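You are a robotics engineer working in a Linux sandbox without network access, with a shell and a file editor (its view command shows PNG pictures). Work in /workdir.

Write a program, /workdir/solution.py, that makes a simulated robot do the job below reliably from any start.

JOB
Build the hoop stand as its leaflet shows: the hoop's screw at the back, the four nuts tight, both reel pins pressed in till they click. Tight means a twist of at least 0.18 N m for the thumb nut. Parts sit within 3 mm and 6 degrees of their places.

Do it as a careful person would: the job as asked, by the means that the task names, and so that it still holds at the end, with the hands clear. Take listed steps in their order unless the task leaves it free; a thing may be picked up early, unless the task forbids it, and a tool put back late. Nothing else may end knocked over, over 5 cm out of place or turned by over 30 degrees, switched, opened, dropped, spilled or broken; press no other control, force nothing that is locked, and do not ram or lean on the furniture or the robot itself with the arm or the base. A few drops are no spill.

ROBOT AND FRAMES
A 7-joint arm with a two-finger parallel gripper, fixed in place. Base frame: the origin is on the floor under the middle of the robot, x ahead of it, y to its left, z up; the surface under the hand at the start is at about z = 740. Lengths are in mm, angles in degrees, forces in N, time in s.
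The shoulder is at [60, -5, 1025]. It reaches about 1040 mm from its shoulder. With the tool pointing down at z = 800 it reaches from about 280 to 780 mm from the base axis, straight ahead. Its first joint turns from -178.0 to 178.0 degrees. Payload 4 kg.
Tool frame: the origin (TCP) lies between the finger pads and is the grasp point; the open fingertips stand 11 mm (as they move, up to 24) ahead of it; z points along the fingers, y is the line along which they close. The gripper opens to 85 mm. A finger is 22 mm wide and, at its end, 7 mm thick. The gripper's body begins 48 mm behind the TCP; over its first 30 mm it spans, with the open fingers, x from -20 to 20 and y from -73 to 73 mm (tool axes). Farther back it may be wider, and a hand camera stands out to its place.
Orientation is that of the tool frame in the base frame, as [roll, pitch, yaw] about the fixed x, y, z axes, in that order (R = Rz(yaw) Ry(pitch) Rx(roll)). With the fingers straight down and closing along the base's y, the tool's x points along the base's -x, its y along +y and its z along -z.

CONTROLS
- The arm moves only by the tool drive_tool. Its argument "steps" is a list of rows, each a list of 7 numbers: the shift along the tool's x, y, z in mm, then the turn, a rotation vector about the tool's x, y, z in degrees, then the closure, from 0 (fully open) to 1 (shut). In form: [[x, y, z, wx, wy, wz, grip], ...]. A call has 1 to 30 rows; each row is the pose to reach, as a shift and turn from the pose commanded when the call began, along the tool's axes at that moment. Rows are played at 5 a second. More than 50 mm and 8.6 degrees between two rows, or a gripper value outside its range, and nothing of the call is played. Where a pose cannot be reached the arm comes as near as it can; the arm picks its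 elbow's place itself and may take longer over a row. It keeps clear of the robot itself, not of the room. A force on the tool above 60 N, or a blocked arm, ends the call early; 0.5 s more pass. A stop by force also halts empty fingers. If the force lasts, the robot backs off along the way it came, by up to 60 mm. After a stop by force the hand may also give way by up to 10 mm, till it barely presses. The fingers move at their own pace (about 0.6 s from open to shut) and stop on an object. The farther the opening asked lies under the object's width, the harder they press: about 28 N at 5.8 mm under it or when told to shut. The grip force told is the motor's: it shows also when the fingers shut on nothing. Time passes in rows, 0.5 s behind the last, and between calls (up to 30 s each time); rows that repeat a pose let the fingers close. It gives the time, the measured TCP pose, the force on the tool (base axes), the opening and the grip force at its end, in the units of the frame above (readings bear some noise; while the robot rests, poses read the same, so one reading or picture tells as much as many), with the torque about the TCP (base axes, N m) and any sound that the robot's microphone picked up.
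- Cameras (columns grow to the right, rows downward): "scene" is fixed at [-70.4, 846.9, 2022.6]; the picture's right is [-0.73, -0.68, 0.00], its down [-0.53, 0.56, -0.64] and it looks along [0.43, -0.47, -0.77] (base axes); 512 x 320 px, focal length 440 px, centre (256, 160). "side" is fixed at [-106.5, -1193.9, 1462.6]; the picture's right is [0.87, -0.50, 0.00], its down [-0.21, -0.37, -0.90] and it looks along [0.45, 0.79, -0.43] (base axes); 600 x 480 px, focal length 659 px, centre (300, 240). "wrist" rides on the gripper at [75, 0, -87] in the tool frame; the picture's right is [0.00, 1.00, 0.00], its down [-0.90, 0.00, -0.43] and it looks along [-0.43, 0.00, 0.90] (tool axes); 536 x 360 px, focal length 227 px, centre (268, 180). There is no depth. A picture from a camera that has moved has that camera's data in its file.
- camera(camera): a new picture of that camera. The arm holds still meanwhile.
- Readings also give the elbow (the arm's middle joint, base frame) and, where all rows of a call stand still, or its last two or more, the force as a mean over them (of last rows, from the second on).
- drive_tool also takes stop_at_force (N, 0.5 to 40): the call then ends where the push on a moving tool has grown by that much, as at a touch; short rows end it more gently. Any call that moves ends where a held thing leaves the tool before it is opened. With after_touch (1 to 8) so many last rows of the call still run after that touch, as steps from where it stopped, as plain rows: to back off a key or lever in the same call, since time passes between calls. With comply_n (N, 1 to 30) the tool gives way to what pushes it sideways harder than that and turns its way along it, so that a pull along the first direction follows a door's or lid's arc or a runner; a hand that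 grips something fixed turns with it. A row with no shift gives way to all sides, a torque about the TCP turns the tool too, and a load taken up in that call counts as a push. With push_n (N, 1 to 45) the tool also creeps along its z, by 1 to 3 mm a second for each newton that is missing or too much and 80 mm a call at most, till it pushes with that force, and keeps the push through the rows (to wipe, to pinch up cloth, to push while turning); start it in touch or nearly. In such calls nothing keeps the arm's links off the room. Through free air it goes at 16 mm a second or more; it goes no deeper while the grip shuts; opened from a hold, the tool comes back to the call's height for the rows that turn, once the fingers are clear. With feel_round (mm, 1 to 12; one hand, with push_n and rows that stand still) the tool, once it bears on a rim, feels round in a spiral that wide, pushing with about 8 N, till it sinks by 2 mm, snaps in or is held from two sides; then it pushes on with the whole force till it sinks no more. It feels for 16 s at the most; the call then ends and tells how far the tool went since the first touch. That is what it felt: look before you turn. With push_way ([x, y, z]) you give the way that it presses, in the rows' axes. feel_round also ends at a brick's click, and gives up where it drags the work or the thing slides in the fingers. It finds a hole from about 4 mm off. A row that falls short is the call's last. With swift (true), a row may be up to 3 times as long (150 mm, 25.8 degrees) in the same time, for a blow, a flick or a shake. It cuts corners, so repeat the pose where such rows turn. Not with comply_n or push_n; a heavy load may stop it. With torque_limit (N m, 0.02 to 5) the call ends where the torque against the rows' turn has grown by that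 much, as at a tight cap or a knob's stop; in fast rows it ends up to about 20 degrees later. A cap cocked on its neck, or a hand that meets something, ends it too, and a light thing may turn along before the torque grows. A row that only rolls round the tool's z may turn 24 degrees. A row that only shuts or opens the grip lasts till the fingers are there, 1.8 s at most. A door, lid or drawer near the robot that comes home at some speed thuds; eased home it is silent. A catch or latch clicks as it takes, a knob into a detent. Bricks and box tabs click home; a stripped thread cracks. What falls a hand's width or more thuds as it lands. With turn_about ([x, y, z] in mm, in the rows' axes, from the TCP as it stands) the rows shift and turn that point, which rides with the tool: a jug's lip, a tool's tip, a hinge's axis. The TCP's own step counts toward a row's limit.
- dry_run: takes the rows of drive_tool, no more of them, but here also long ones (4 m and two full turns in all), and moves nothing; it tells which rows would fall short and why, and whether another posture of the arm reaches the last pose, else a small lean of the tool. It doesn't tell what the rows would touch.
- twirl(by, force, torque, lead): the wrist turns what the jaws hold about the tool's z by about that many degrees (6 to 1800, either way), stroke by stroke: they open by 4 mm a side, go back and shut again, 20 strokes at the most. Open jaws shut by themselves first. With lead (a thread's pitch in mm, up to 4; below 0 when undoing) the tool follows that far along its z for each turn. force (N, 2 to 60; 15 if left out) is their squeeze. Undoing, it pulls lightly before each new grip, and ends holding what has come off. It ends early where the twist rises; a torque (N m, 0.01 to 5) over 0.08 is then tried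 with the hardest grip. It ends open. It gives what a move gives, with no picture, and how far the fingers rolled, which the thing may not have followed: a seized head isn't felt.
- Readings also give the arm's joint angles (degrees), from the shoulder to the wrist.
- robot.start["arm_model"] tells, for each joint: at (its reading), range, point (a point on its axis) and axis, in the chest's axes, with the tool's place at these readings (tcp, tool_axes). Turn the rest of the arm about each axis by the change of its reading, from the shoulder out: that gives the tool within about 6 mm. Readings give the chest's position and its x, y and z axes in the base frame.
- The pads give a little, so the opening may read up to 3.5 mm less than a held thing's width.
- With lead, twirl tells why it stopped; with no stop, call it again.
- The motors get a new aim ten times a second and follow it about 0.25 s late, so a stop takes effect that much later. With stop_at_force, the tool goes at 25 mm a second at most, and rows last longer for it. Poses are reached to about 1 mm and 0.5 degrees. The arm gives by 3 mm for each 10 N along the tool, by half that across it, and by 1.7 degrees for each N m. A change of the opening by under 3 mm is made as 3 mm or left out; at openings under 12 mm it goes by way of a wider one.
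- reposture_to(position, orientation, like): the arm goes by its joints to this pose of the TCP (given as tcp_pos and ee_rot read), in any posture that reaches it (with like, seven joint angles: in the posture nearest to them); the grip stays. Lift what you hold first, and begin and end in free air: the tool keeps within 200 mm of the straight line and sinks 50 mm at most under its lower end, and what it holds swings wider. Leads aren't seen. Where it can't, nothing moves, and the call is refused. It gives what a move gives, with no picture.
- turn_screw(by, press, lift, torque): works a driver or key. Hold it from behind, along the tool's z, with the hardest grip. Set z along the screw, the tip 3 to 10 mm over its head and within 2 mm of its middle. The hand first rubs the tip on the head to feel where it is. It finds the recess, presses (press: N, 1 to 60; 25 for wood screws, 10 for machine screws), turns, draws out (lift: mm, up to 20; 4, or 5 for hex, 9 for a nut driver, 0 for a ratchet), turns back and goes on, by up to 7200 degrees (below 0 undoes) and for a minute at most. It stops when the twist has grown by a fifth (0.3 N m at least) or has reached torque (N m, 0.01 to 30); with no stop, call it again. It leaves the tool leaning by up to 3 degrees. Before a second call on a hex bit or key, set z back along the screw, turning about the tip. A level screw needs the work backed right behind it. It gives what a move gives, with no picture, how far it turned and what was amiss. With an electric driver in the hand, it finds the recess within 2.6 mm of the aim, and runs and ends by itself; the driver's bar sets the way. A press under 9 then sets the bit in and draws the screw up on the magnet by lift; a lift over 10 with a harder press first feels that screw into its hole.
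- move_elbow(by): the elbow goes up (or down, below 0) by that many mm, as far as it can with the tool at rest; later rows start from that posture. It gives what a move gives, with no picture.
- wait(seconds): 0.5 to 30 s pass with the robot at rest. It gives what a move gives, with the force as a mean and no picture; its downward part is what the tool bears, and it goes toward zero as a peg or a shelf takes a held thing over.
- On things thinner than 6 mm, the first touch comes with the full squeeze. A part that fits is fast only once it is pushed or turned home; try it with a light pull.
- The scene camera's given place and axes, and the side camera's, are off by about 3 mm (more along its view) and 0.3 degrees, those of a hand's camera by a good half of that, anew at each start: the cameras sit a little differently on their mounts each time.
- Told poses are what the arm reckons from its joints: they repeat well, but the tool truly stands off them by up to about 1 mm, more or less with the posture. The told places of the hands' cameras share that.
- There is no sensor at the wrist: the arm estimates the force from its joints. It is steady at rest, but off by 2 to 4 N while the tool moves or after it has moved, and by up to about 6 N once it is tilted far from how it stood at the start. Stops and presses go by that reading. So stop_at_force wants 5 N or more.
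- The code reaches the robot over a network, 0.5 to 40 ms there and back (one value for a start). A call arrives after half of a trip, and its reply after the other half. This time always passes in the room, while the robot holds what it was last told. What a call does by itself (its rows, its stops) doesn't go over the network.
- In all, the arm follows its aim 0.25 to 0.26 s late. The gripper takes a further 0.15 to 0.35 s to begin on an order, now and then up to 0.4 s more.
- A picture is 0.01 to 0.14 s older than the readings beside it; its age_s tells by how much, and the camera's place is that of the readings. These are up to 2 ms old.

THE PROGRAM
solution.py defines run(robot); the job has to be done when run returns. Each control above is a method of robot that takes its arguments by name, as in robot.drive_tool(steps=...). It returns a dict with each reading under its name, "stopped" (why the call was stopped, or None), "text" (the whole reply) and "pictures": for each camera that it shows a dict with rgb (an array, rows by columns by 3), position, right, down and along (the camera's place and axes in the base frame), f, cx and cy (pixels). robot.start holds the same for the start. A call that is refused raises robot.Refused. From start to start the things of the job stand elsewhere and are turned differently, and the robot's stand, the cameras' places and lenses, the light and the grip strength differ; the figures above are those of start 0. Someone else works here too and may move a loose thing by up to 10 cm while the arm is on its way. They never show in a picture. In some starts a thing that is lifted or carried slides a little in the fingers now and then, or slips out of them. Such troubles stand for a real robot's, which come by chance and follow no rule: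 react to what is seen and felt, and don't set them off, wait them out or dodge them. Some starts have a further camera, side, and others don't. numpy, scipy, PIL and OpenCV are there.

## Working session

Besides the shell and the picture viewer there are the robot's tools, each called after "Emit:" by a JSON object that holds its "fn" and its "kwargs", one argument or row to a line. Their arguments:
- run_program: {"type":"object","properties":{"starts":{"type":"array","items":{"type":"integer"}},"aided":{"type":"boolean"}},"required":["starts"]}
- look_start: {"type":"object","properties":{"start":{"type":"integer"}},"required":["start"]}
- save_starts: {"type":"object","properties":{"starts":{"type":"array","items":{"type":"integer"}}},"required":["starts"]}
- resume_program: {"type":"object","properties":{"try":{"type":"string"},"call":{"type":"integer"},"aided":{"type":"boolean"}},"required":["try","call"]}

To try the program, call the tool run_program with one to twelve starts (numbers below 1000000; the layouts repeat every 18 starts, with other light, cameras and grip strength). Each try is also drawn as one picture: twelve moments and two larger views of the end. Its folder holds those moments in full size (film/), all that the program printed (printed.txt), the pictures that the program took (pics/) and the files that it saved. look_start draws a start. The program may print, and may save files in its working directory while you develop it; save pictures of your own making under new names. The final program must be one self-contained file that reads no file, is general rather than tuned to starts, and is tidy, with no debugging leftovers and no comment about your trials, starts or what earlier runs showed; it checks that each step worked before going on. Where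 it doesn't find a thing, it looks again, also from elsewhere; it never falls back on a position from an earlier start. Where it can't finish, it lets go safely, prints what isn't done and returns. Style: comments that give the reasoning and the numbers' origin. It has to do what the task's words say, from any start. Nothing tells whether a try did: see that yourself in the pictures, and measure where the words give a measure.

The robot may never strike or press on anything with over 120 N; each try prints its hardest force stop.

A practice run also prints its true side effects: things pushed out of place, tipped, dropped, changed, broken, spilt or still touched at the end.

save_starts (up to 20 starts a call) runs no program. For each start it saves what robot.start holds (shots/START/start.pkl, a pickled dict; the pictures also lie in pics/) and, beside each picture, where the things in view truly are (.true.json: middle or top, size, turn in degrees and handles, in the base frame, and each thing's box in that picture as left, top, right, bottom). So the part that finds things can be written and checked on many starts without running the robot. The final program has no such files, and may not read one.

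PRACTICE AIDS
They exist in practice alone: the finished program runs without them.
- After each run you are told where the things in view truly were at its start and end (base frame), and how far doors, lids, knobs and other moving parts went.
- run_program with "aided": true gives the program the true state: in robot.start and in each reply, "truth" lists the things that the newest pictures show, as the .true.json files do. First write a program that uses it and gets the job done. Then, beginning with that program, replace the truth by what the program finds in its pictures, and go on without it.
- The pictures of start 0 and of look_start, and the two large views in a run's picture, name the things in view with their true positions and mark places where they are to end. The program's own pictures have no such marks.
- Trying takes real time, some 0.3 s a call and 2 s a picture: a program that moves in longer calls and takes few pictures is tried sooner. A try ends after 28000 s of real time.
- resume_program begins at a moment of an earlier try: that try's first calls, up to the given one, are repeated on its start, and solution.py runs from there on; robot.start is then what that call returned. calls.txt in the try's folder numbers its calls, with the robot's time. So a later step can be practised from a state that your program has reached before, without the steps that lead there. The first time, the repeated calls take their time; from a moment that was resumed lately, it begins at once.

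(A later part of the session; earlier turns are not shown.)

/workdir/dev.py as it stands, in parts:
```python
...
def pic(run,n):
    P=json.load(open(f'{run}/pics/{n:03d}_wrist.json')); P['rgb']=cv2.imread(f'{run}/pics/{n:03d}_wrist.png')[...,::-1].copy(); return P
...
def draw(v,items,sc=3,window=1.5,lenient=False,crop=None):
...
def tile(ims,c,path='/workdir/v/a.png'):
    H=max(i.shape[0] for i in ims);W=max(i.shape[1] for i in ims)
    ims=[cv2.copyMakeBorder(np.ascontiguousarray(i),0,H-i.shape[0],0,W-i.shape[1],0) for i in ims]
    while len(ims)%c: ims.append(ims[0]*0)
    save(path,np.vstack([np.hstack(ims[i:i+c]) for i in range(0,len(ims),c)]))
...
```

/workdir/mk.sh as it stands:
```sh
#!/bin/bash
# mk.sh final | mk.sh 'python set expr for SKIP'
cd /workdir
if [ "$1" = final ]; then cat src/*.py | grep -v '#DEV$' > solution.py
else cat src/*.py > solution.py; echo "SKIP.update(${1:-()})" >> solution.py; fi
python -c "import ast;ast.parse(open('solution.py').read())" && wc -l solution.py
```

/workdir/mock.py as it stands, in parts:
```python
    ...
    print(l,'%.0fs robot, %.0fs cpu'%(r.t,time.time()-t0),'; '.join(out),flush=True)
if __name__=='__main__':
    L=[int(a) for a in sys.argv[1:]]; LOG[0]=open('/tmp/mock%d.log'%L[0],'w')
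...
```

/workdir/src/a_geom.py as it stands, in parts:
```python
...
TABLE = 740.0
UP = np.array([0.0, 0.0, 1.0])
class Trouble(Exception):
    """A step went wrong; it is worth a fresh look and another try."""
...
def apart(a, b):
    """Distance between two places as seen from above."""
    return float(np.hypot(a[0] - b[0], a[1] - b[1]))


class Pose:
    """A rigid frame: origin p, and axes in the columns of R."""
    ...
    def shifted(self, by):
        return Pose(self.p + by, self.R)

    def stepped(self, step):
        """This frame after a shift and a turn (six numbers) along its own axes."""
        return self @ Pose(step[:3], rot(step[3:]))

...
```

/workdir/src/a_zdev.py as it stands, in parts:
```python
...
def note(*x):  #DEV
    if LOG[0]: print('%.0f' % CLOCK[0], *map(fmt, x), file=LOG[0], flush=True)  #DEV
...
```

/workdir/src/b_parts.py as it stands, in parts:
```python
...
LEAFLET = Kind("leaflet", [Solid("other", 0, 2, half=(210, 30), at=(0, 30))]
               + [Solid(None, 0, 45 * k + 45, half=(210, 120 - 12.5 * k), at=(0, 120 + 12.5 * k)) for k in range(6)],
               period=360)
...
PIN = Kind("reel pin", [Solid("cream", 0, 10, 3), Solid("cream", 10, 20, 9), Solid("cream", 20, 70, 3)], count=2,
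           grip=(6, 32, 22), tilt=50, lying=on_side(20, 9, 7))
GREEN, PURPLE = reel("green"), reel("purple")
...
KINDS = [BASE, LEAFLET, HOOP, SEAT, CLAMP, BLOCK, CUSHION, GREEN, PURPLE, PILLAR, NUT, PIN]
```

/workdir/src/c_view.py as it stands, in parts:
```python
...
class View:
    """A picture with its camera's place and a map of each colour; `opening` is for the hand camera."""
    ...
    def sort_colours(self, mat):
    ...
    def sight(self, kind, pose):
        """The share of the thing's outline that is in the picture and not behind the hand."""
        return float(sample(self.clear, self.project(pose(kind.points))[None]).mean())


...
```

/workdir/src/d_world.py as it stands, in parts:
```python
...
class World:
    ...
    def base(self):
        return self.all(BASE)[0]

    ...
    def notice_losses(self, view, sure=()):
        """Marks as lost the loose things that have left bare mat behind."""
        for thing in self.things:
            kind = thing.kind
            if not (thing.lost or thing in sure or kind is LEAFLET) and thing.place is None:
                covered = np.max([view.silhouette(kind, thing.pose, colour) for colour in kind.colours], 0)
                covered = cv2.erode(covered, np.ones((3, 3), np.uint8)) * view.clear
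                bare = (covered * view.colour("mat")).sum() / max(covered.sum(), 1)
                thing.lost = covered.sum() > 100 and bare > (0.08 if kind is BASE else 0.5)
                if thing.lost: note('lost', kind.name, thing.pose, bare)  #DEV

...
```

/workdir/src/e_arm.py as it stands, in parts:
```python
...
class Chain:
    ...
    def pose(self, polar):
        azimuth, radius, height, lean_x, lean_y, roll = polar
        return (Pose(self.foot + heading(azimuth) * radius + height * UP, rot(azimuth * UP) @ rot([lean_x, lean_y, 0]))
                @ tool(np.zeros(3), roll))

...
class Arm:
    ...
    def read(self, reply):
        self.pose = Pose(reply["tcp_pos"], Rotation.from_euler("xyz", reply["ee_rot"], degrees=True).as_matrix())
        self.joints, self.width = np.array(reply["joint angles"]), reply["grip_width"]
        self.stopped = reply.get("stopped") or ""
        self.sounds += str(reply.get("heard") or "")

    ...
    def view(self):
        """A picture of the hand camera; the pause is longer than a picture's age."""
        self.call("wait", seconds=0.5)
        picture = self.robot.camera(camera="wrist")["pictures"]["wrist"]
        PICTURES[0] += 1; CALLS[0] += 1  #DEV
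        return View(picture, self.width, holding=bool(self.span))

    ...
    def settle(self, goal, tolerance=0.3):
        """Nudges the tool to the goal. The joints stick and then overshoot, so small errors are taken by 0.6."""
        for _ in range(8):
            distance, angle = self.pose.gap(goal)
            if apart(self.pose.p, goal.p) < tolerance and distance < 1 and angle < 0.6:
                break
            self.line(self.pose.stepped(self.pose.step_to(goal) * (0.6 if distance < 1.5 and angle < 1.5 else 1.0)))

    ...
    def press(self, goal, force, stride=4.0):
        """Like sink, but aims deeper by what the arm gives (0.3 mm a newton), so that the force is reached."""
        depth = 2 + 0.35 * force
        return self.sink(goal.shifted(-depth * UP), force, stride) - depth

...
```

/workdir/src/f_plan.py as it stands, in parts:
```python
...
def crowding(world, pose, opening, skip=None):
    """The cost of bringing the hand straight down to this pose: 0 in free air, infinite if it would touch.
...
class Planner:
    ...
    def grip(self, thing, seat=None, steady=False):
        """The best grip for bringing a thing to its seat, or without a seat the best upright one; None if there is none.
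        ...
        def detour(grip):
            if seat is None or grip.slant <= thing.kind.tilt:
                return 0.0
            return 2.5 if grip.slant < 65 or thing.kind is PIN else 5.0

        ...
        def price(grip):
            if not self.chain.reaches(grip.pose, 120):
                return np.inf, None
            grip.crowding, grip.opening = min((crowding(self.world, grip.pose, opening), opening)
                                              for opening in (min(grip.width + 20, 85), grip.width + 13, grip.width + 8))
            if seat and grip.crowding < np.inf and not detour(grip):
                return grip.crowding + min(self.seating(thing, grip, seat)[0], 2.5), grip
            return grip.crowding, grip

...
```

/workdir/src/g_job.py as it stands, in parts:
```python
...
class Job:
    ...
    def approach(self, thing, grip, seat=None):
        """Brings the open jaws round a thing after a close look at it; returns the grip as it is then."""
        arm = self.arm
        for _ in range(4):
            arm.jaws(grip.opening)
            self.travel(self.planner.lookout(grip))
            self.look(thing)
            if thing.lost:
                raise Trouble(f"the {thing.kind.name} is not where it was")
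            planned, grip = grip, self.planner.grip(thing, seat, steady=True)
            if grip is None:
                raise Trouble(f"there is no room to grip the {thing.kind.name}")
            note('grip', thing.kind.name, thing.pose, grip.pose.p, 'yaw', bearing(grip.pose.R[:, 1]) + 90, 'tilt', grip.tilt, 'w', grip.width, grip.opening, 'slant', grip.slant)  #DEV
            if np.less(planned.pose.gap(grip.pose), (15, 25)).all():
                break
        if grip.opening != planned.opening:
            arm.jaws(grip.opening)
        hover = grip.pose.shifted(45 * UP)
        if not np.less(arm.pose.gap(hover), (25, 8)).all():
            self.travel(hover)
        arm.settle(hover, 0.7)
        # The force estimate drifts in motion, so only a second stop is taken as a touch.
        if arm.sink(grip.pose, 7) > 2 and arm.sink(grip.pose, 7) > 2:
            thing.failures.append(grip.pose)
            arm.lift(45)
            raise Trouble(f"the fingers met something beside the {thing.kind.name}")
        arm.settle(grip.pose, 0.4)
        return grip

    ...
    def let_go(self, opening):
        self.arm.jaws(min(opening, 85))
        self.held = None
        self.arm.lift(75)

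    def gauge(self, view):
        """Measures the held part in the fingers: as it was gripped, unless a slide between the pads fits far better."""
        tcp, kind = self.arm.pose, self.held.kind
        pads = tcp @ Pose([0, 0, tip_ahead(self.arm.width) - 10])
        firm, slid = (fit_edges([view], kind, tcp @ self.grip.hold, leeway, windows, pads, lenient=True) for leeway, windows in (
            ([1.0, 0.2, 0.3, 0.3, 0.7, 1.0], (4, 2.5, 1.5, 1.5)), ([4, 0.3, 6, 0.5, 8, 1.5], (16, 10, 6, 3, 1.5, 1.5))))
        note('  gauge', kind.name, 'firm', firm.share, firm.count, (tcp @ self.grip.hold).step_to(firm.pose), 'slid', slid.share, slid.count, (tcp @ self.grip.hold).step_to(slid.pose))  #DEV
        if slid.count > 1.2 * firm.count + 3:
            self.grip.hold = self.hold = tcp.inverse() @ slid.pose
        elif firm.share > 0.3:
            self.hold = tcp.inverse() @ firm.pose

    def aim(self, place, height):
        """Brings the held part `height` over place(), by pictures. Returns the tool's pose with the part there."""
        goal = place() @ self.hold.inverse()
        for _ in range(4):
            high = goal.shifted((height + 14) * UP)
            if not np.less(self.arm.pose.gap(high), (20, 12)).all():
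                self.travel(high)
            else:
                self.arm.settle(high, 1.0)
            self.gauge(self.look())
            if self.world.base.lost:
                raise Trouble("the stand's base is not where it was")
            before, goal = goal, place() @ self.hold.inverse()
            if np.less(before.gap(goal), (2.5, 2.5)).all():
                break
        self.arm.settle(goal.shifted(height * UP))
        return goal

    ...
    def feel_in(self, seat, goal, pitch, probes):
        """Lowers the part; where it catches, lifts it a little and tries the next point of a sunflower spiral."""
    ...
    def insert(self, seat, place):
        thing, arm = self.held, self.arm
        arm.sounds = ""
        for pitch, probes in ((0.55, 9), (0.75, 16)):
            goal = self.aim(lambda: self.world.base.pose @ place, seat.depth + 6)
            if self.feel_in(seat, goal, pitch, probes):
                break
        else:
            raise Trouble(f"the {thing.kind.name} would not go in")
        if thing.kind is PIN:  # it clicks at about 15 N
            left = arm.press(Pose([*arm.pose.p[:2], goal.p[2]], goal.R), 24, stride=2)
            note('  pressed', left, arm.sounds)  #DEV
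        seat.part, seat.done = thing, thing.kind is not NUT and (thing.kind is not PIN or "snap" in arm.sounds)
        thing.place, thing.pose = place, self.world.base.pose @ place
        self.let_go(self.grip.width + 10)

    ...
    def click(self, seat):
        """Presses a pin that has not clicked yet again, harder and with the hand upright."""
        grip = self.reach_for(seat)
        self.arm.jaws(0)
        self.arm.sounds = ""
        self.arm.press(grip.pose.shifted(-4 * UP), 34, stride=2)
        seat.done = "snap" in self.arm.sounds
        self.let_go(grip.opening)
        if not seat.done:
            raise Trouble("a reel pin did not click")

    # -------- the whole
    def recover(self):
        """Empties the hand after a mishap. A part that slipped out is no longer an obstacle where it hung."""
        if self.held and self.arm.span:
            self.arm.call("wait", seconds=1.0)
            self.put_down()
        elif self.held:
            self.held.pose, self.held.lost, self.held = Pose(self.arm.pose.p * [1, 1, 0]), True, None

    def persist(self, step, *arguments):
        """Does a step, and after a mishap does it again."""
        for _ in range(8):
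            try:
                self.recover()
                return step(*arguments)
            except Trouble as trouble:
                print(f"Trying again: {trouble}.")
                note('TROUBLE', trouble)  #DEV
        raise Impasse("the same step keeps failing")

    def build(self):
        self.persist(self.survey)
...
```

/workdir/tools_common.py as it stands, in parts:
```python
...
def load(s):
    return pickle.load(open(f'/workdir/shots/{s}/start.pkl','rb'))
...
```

```bash
cd /workdir && cat > lk.py <<'E'
# lk.py run n n n : pictures with model overlay
import sys
from dev import *
def state(run,n):
    S=pickle.load(open(run+'/snaps.pkl','rb'))[n]; K={k.name:k for k in KINDS}
    f=sorted(glob.glob(run+'/pics/*_wrist.json')); f=[x for x in f if not os.path.basename(x).startswith('000')][n-1]
    v=View(pic(run,int(os.path.basename(f).split('_')[0])),S['w'],bool(S['held'])); v.camera=v.told.stepped(S['mount']); v.sort_colours(S['mat'])
    return v,S,[(K[k],Pose(p,R)) for k,p,R,lost,placed in S['things']]
if __name__=='__main__':
    ims=[]
    for a in sys.argv[1:]:
        if not a.isdigit(): run=glob.glob('runs/'+a)[0]; continue
        v,S,T=state(run,int(a)); T=[(k,p) for k,p in T if k is not LEAFLET and np.linalg.norm(p.p-v.camera.p)<330]
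        im=draw(v,T,sc=1.5,lenient=True); cv2.putText(im,a,(5,20),0,.7,(255,255,0),2); ims.append(im)
    tile(ims,2)
E
python lk.py 023_start44 21 22 23 25; sed -n '/^186 grip/,/^205 look/p' runs/023_start44/log.txt | cut -c1-150
```

```text
186 grip reel pin <554.0 -49.8 751.4 y175.2 l97.0> [519.41 -46.84 758.04] yaw 265.19 tilt 0 w 70 85 slant 97.00
187       . 134 drive 1  [519.9, -46.7, 803.0] [-179.8, -0.3, -94.7] F [-0.2, -1.0, 2.0] w 85.10 j3,7 32.90 -61.90   
190       . 135 drive 12 {'stop_at_force': 7} [518.8, -47.0, 758.1] [179.6, -0.1, -94.7] F [1.6, -0.9, 1.8] w 85.10 j3,7 30.40 -58.30   
191       . 136 drive 1  [519.2, -46.3, 758.5] [-180.0, 0.0, -95.0] F [0.7, -0.8, 2.3] w 85.10 j3,7 30.20 -58.20   
192       . 137 drive 1  [519.2, -46.3, 758.5] [-180.0, 0.1, -95.0] F [0.6, -0.8, 2.0] w 85.10 j3,7 30.20 -58.20   
193       . 138 drive 1  [519.5, -48.0, 758.6] [-180.0, 0.1, -95.0] F [0.1, 1.0, 0.1] w 85.10 j3,7 30.20 -58.00   
194       . 139 drive 1  [519.1, -46.5, 757.2] [180.0, 0.0, -94.5] F [1.1, -1.4, 0.9] w 85.10 j3,7 30.00 -57.70   
194       . 140 drive 1  [520.0, -46.8, 758.6] [180.0, 0.1, -95.0] F [-1.4, 0.0, 0.2] w 85.10 j3,7 30.20 -58.20   
195       . 141 drive 1  [519.8, -46.8, 758.2] [180.0, 0.0, -95.0] F [-1.7, 0.0, 0.1] w 85.10 j3,7 30.20 -58.20   
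196       . 142 drive 1  [519.6, -46.9, 758.3] [179.9, 0.0, -94.7] F [0.6, 0.3, 1.2] w 69.90 j3,7 30.20 -58.00   
196 put down reel pin <461.5 -349.2 751.4 y-162.9 l97.0>
196 travel [428.28 -359.42 782.30] top 838.30
198       . 143 drive 2  [519.8, -46.4, 838.3] [180.0, 0.1, -94.6] F [-0.2, 1.6, -2.3] w 69.90 j3,7 35.80 -63.20   
200       . 144 move_ 0 {'by': 200} [519.6, -46.5, 838.4] [-180.0, 0.1, -94.7] F [0.1, -1.5, -0.5] w 69.90 j3,7 15.00 -77.70   
203       . 145 drive 13  [428.3, -359.1, 838.6] [-180.0, 0.0, -73.1] F [0.0, 0.4, -0.6] w 69.90 j3,7 8.00 -23.20   
204       . 146 drive 2  [428.3, -360.6, 782.7] [-179.9, -0.2, -72.8] F [-0.1, -0.3, -0.2] w 69.90 j3,7 7.40 -22.00   
205 look 22 [428.10 -360.00 782.50]
```

View /workdir/v/a.png

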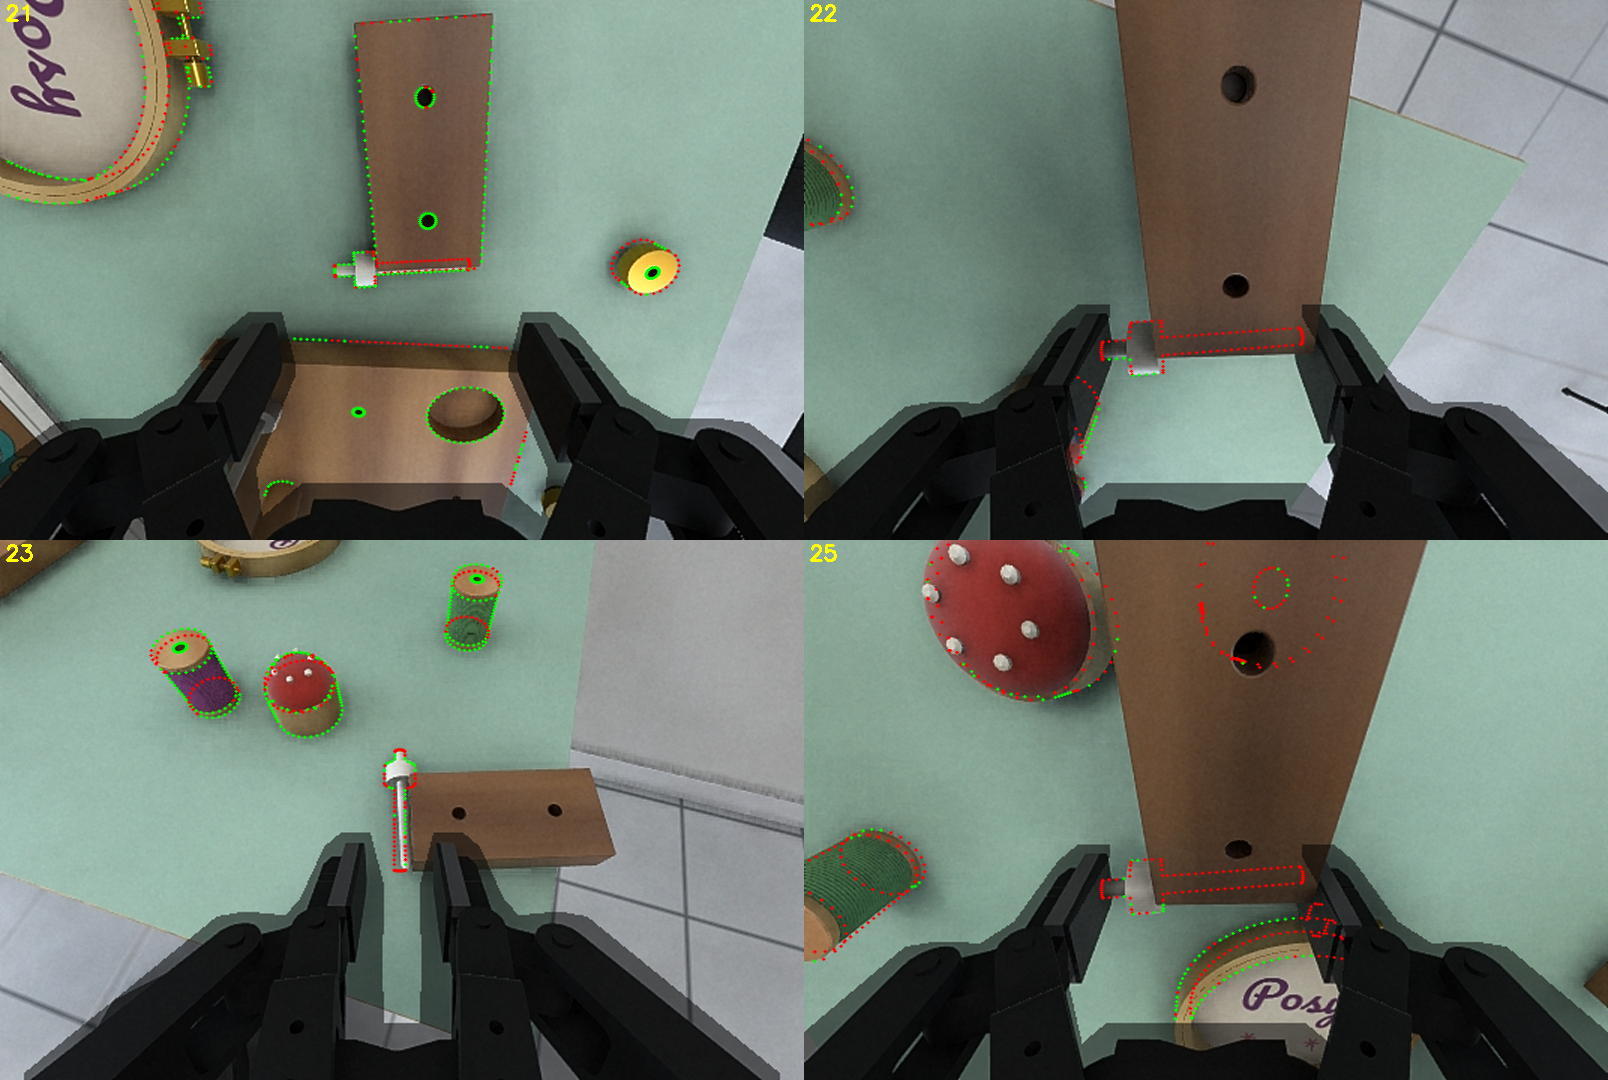

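```bash
cd /workdir && for s in 40 38; do grep "probe\|gauge\|CONFIRM\|pressed\|TROUB\|lost\|ASIDE" runs/023_start$s/log.txt | cut -c1-130; done | awk '{$1=$1};1' | head -60
```

```text
97 gauge pillar firm 0.93 52 [-0.68 -0.51 0.04 0.20 0.11 0.01] slid 1.00 57 [-0.96 -0.68 -0.75 0.57 -0.06 0.03]
104 probe 87.95 [0.59 0.35]
110 probe -0.45 [0.19 0.45]
113 CONFIRM pillar 0.88 79 [0.11 0.48 0.52 -0.28 0.05 0.00]
130 gauge reel pin firm 0.00 0 [0.00 0.00 0.00 0.00 0.00 0.00] slid 0.00 0 [0.00 0.00 0.00 0.00 0.00 0.00]
136 probe 4.60 [0.76 -0.00]
138 pressed 0.10 snap
141 CONFIRM reel pin 1.00 64 [0.20 -0.29 -0.21 0.29 0.64 -0.00]
158 gauge reel pin firm 0.88 45 [0.12 -0.50 0.47 -0.51 -0.13 0.07] slid 0.92 47 [-0.62 -0.46 0.85 -0.39 -0.03 0.08]
186 gauge reel pin firm 0.71 34 [-0.47 -0.71 0.30 -0.85 0.20 -0.55] slid 0.80 36 [-2.82 -0.78 0.28 -0.88 4.91 -0.47]
190 probe 10.93 [0.26 0.48]
198 probe 10.73 [-0.04 -0.12]
202 probe 10.83 [0.96 -0.12]
209 probe 10.53 [1.16 0.78]
211 probe 10.63 [-0.94 0.58]
216 probe 2.43 [0.56 -0.32]
218 pressed 0.33 snap
221 CONFIRM reel pin 0.71 60 [-1.75 -0.31 -1.58 -0.14 1.13 0.00]
241 gauge green reel firm 0.61 47 [-0.56 0.42 -0.09 0.02 -0.03 -0.05] slid 0.64 49 [-0.45 0.22 1.12 0.36 0.35 -0.01]
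251 probe -0.39 [-0.35 -0.33]
254 CONFIRM green reel 0.43 47 [0.01 -0.16 0.28 0.29 -0.15 -0.00]
273 gauge purple reel firm 0.67 57 [-0.59 0.34 0.02 -0.06 0.01 -0.00] slid 0.68 58 [-0.78 0.41 -0.37 -0.33 -0.06 -0.00]
279 probe -0.28 [0.45 0.20]
282 CONFIRM purple reel 0.56 62 [0.16 -0.04 -0.35 0.48 0.28 0.00]
299 gauge pincushion firm 0.53 42 [-0.32 0.08 0.12 -0.41 -0.38 -0.01] slid 0.58 47 [-0.09 -0.55 0.47 -1.40 -1.35 -0.03]
306 probe -0.78 [-0.37 -0.45]
309 CONFIRM pincushion 0.60 65 [-1.19 0.30 -0.84 0.27 0.01 -0.01]
100 gauge pillar firm 0.90 52 [-0.07 -0.25 -0.02 -0.02 0.22 0.00] slid 0.98 58 [-0.29 -0.74 -1.56 0.72 0.19 0.03]
112 probe -0.12 [0.27 -0.13]
116 CONFIRM pillar 0.83 75 [0.48 0.69 0.55 0.09 -0.03 -0.00]
135 gauge reel pin firm 0.00 0 [0.00 0.00 0.00 0.00 0.00 0.00] slid 0.00 0 [0.00 0.00 0.00 0.00 0.00 0.00]
175 gauge reel pin firm 0.62 29 [0.21 -0.91 -0.34 -1.10 0.02 -0.71] slid 0.38 14 [-12.77 -0.18 0.47 -0.47 12.82 -0.39]
177 gauge reel pin firm 0.59 27 [-0.03 -1.11 -0.14 -1.35 0.08 -0.89] slid 0.35 13 [-5.99 -0.97 0.02 -1.12 4.49 -0.60]
185 probe 10.73 [0.32 0.32]
192 probe 10.63 [0.32 0.62]
198 probe 4.63 [1.02 -0.48]
200 pressed 0.53 snap
203 CONFIRM reel pin 0.68 57 [-1.17 0.26 -0.98 0.14 1.03 -0.01]
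203 ASIDE pin block
223 gauge pin block firm 0.73 76 [0.64 0.60 -0.02 0.04 0.04 0.26] slid 0.78 81 [0.95 0.68 -0.29 -0.02 -0.24 -0.04]
257 gauge reel pin firm 0.52 23 [-0.10 -0.55 0.07 -0.65 0.01 -0.41] slid 0.46 16 [-17.61 -0.21 1.51 -0.37 15.40 -0.25]
260 probe 10.58 [-0.13 0.79]
264 probe 10.68 [0.27 1.49]
271 probe 10.68 [-0.33 -0.21]
279 probe 9.98 [0.97 1.29]
283 probe 10.18 [-0.23 0.29]
291 probe 4.68 [0.97 -0.11]
293 pressed 0.08 snap
297 CONFIRM reel pin 0.63 53 [-0.93 0.49 -1.86 0.09 0.76 -0.00]
313 gauge green reel firm 0.66 56 [-0.54 -0.33 -0.00 -0.10 0.07 -0.01] slid 0.72 63 [-0.97 -0.57 -1.25 -0.03 -0.64 -0.02]
323 probe -0.30 [-0.78 -0.22]
327 CONFIRM green reel 0.51 57 [-0.12 0.35 0.46 0.08 -0.07 -0.00]
348 gauge purple reel firm 0.58 51 [-0.53 -0.30 0.03 0.05 -0.45 0.01] slid 0.59 51 [-0.55 -0.36 -0.26 0.10 -0.87 0.02]
356 probe -0.96 [0.10 -0.27]
359 CONFIRM purple reel 0.59 65 [0.29 -0.09 -0.46 -0.20 0.44 -0.00]
375 gauge pincushion firm 0.51 43 [-0.45 -0.16 0.05 -0.05 -0.01 -0.01] slid 0.59 49 [0.06 -0.38 0.13 -0.08 -2.33 -0.03]
378 probe -1.25 [-0.53 -0.53]
382 CONFIRM pincushion 0.68 72 [-1.25 -0.45 -0.08 0.05 0.00 0.00]
```

```bash
cd /workdir && python - <<'E'
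def sub(f,*pairs):
    s=open(f).read()
    for a,b in zip(pairs[::2],pairs[1::2]):
        assert s.count(a)==1,(f,a,s.count(a)); s=s.replace(a,b)
    open(f,'w').write(s)
import inspect; open('ed.py','w').write('''def sub(f,*pairs):
    s=open(f).read()
    for a,b in zip(pairs[::2],pairs[1::2]):
        assert s.count(a)==1,(f,a,s.count(a)); s=s.replace(a,b)
    open(f,'w').write(s)
def cut(f,a,b,new):
    s=open(f).read(); i=s.index(a); j=s.index(b,i) if b else len(s); open(f,'w').write(s[:i]+new+s[j:])
''') if False else None
E
cat > ed.py <<'E'
def sub(f,*pairs):
    s=open(f).read()
    for a,b in zip(pairs[::2],pairs[1::2]):
        assert s.count(a)==1,(f,a,s.count(a)); s=s.replace(a,b)
    open(f,'w').write(s)
def cut(f,a,b,new):
    s=open(f).read(); i=s.index(a); j=s.index(b,i) if b else len(s); open(f,'w').write(s[:i]+new+s[j:])
E
python - <<'E'
from ed import *
sub('src/b_parts.py','grip=(6, 32, 22)','grip=(6, 48, 22)')
sub('src/d_world.py',"""            if not (thing.lost or thing in sure or kind is LEAFLET) and thing.place is None:""",
"""            if not (thing.lost or thing in sure or kind is LEAFLET) and thing.place is None and view.sight(kind, thing.pose) > 0.6:""")
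sub('src/f_plan.py',"""            if seat and grip.crowding < np.inf and not detour(grip):
""","""            if grip.crowding < np.inf:  # nor may the jaws catch anything else as they shut
                grip.crowding = max(grip.crowding, crowding(self.world, grip.pose, grip.width, thing))
            if seat and grip.crowding < np.inf and not detour(grip):
""")
sub('src/e_arm.py',"if apart(self.pose.p, goal.p) < tolerance and distance < 1 and angle < 0.6:","if apart(self.pose.p, goal.p) < tolerance and distance < tolerance + 0.7 and angle < 0.7:")
sub('src/g_job.py',"""            if self.world.base.lost:
                raise Trouble("the stand's base is not where it was")
""","",
"""            if self.feel_in(seat, goal, pitch, probes):
""","""            if self.world.base.lost:
                raise Trouble("the stand's base is not where it was")
            if self.feel_in(seat, goal, pitch, probes):
""",
"arm.settle(hover, 0.7)","arm.settle(hover, 1.0)",
"arm.settle(grip.pose, 0.4)","arm.settle(grip.pose, 0.4 if thing.place else 0.8)",
"([1.0, 0.2, 0.3, 0.3, 0.7, 1.0], (4, 2.5, 1.5, 1.5)), ([4, 0.3, 6, 0.5, 8, 1.5], (16, 10, 6, 3, 1.5, 1.5))))",
"([1.0, 0.7, 0.3, 0.2, 0.7, twist], (4, 2.5, 1.5, 1.5)), ([4, 0.7, 6, 0.2, 8, twist], (16, 10, 6, 3, 1.5, 1.5))))",
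"""        pads = tcp @""","""        twist = 1.5 if kind.wall else 0.2  # a ring's curved wall may rock between the pads
        pads = tcp @""",
"""            note('  pressed', left, arm.sounds)  #DEV
""","""            note('  pressed', left, arm.sounds)  #DEV
            place = place if "snap" in arm.sounds else place.shifted(max(left, 0) * UP)
""",
"""        seat.done = "snap" in self.arm.sounds
        self.let_go(grip.opening)
        if not seat.done:
            raise Trouble("a reel pin did not click")
""","""        seat.done = "snap" in self.arm.sounds
        seat.part.place = seat.pose
        self.let_go(grip.opening)
""",
"self.arm.press(grip.pose.shifted(-4 * UP), 34, stride=2)","self.arm.press(grip.pose.shifted(-10 * UP), 34, stride=2)",
"""        self.recover()
        if self.world:
""","""        try:
            self.recover()
        except Trouble:
            if self.arm.span:  # lower it straight down until it rests on something
                self.arm.press(self.arm.pose.shifted((TABLE - self.arm.pose.p[2]) * UP), 6)
                self.let_go(self.grip.width + 12)
        if self.world:
""")
E
cat > st.sh <<'E'
#!/bin/bash
# st.sh runprefix : compact per-try statistics
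for d in runs/$1_start*; do python - $d <<'P'
import sys,re
d=sys.argv[1]; out=[]; 
for l in open(d+'/log.txt'):
    w=l.split()
    if len(w)<2: continue
    if w[1]=='STEP': out.append('|'+w[2]+':')
    elif w[1]=='probe': out[-1]+='.'
    elif w[1]=='put': out[-1]+='P'
    elif w[1]=='ASIDE': out[-1]+='A'
    elif w[1]=='lost': out[-1]+='L'
    elif w[1]=='find': out[-1]+='F'
    elif w[1]=='TROUBLE' and out: out[-1]+='T'
    elif w[1]=='SCREW': out[-1]+='(%d%s)'%(float(w[2]),'t' if w[3]=='True' else '')
print(d.split('start')[1],''.join(out))
P
done
E
chmod +x st.sh; ./mk.sh; (python mock.py 8 9 11 2>&1 &  python mock.py 6 7 14 2>&1; wait) | grep -v j7 | cut -c1-250
```

```text
1516 solution.py
8 1273s robot, 13s cpu pillar t20 s19 w24 o44 c0.1; PARK; pillar t32 s32 w24 o44 c0.1; PARK; pin t0 s96 w18 o38 c0.3; PARK; pin t50 s47 w6 o26 c0.1; pin t0 s0 w50 o70 c0.1; PARK; pin t0 s96 w18 o38 c0.1; PARK; pin t50 s47 w6 o26 c0.2
6 1279s robot, 14s cpu pillar t20 s19 w24 o44 c0.1; PARK; thumb t20 s19 w25 o45 c0.3; PARK; thumb t20 s19 w25 o45 c0.2; PARK; pin t0 s96 w70 o85 c0.3; PARK; pin t50 s47 w6 o26 c0.1; pin t0 s96 w6 o26 c0.2; PARK; pin t50 s47 w6 o26 c0.1
7 1249s robot, 12s cpu pillar t20 s19 w24 o44 c0.1; PARK; pin t0 s96 w6 o26 c0.1; PARK; pin t50 s46 w6 o26 c0.1; pin t0 s96 w70 o85 c0.3; PARK; pin t50 s47 w6 o26 c0.1
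9 1269s robot, 13s cpu pillar t20 s19 w24 o44 c0.1; PARK; pillar t20 s19 w24 o44 c0.1; PARK; pin t0 s96 w6 o26 c0.4; PARK; pin t50 s47 w6 o26 c0.1; pin t0 s96 w70 o85 c0.3; PARK; pin t50 s47 w6 o26 c0.1
14 1239s robot, 11s cpu clamp t20 s19 w15 o35 c0.1; pin t0 s96 w70 o85 c0.3; PARK; pin t50 s47 w6 o26 c0.1; pin t0 s96 w70 o85 c0.3; PARK; pin t50 s47 w6 o26 c0.1; green t20 s19 w32 o52 c0.1
11 1232s robot, 12s cpu clamp t20 s19 w15 o35 c0.1; pin t0 s96 w6 o26 c0.1; PARK; pin t50 s47 w6 o26 c0.1; pin t0 s96 w70 o85 c0.3; PARK; pin t50 s47 w6 o26 c0.1
```

```bash
cd /workdir; ls; wc -l src/*; cat mk.sh; cat st.sh; ls runs | tail -20
```

```text
dev.py
ed.py
elib.py
last.sh
lk.py
mk.sh
mock.py
mont.py
old
pics
runs
shots
solution.py
src
st.sh
start0
t1.py
t2.py
t3.py
tools_common.py
v
   98 src/a_geom.py
   19 src/a_zdev.py
  132 src/b_parts.py
  208 src/c_view.py
  264 src/d_world.py
  163 src/e_arm.py
  240 src/f_plan.py
  391 src/g_job.py
 1515 total
#!/bin/bash
# mk.sh final | mk.sh 'python set expr for SKIP'
cd /workdir
if [ "$1" = final ]; then cat src/*.py | grep -v '#DEV$' > solution.py
else cat src/*.py > solution.py; echo "SKIP.update(${1:-()})" >> solution.py; fi
python -c "import ast;ast.parse(open('solution.py').read())" && wc -l solution.py
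#!/bin/bash
# st.sh runprefix : compact per-try statistics
for d in runs/$1_start*; do python - $d <<'P'
import sys,re
d=sys.argv[1]; out=[]; 
for l in open(d+'/log.txt'):
    w=l.split()
    if len(w)<2: continue
    if w[1]=='STEP': out.append('|'+w[2]+':')
    elif w[1]=='probe': out[-1]+='.'
    elif w[1]=='put': out[-1]+='P'
    elif w[1]=='ASIDE': out[-1]+='A'
    elif w[1]=='lost': out[-1]+='L'
    elif w[1]=='find': out[-1]+='F'
    elif w[1]=='TROUBLE' and out: out[-1]+='T'
    elif w[1]=='SCREW': out[-1]+='(%d%s)'%(float(w[2]),'t' if w[3]=='True' else '')
print(d.split('start')[1],''.join(out))
P
done
021_start23
021_start24
021_start25
021_start26
021_start27
021_start28
021_start29
021_start30
021_start31
021_start32
022_start29
022_start33
022_start34
022_start35
022_start36
022_start37
022_start38
023_start38
023_start40
023_start44
```

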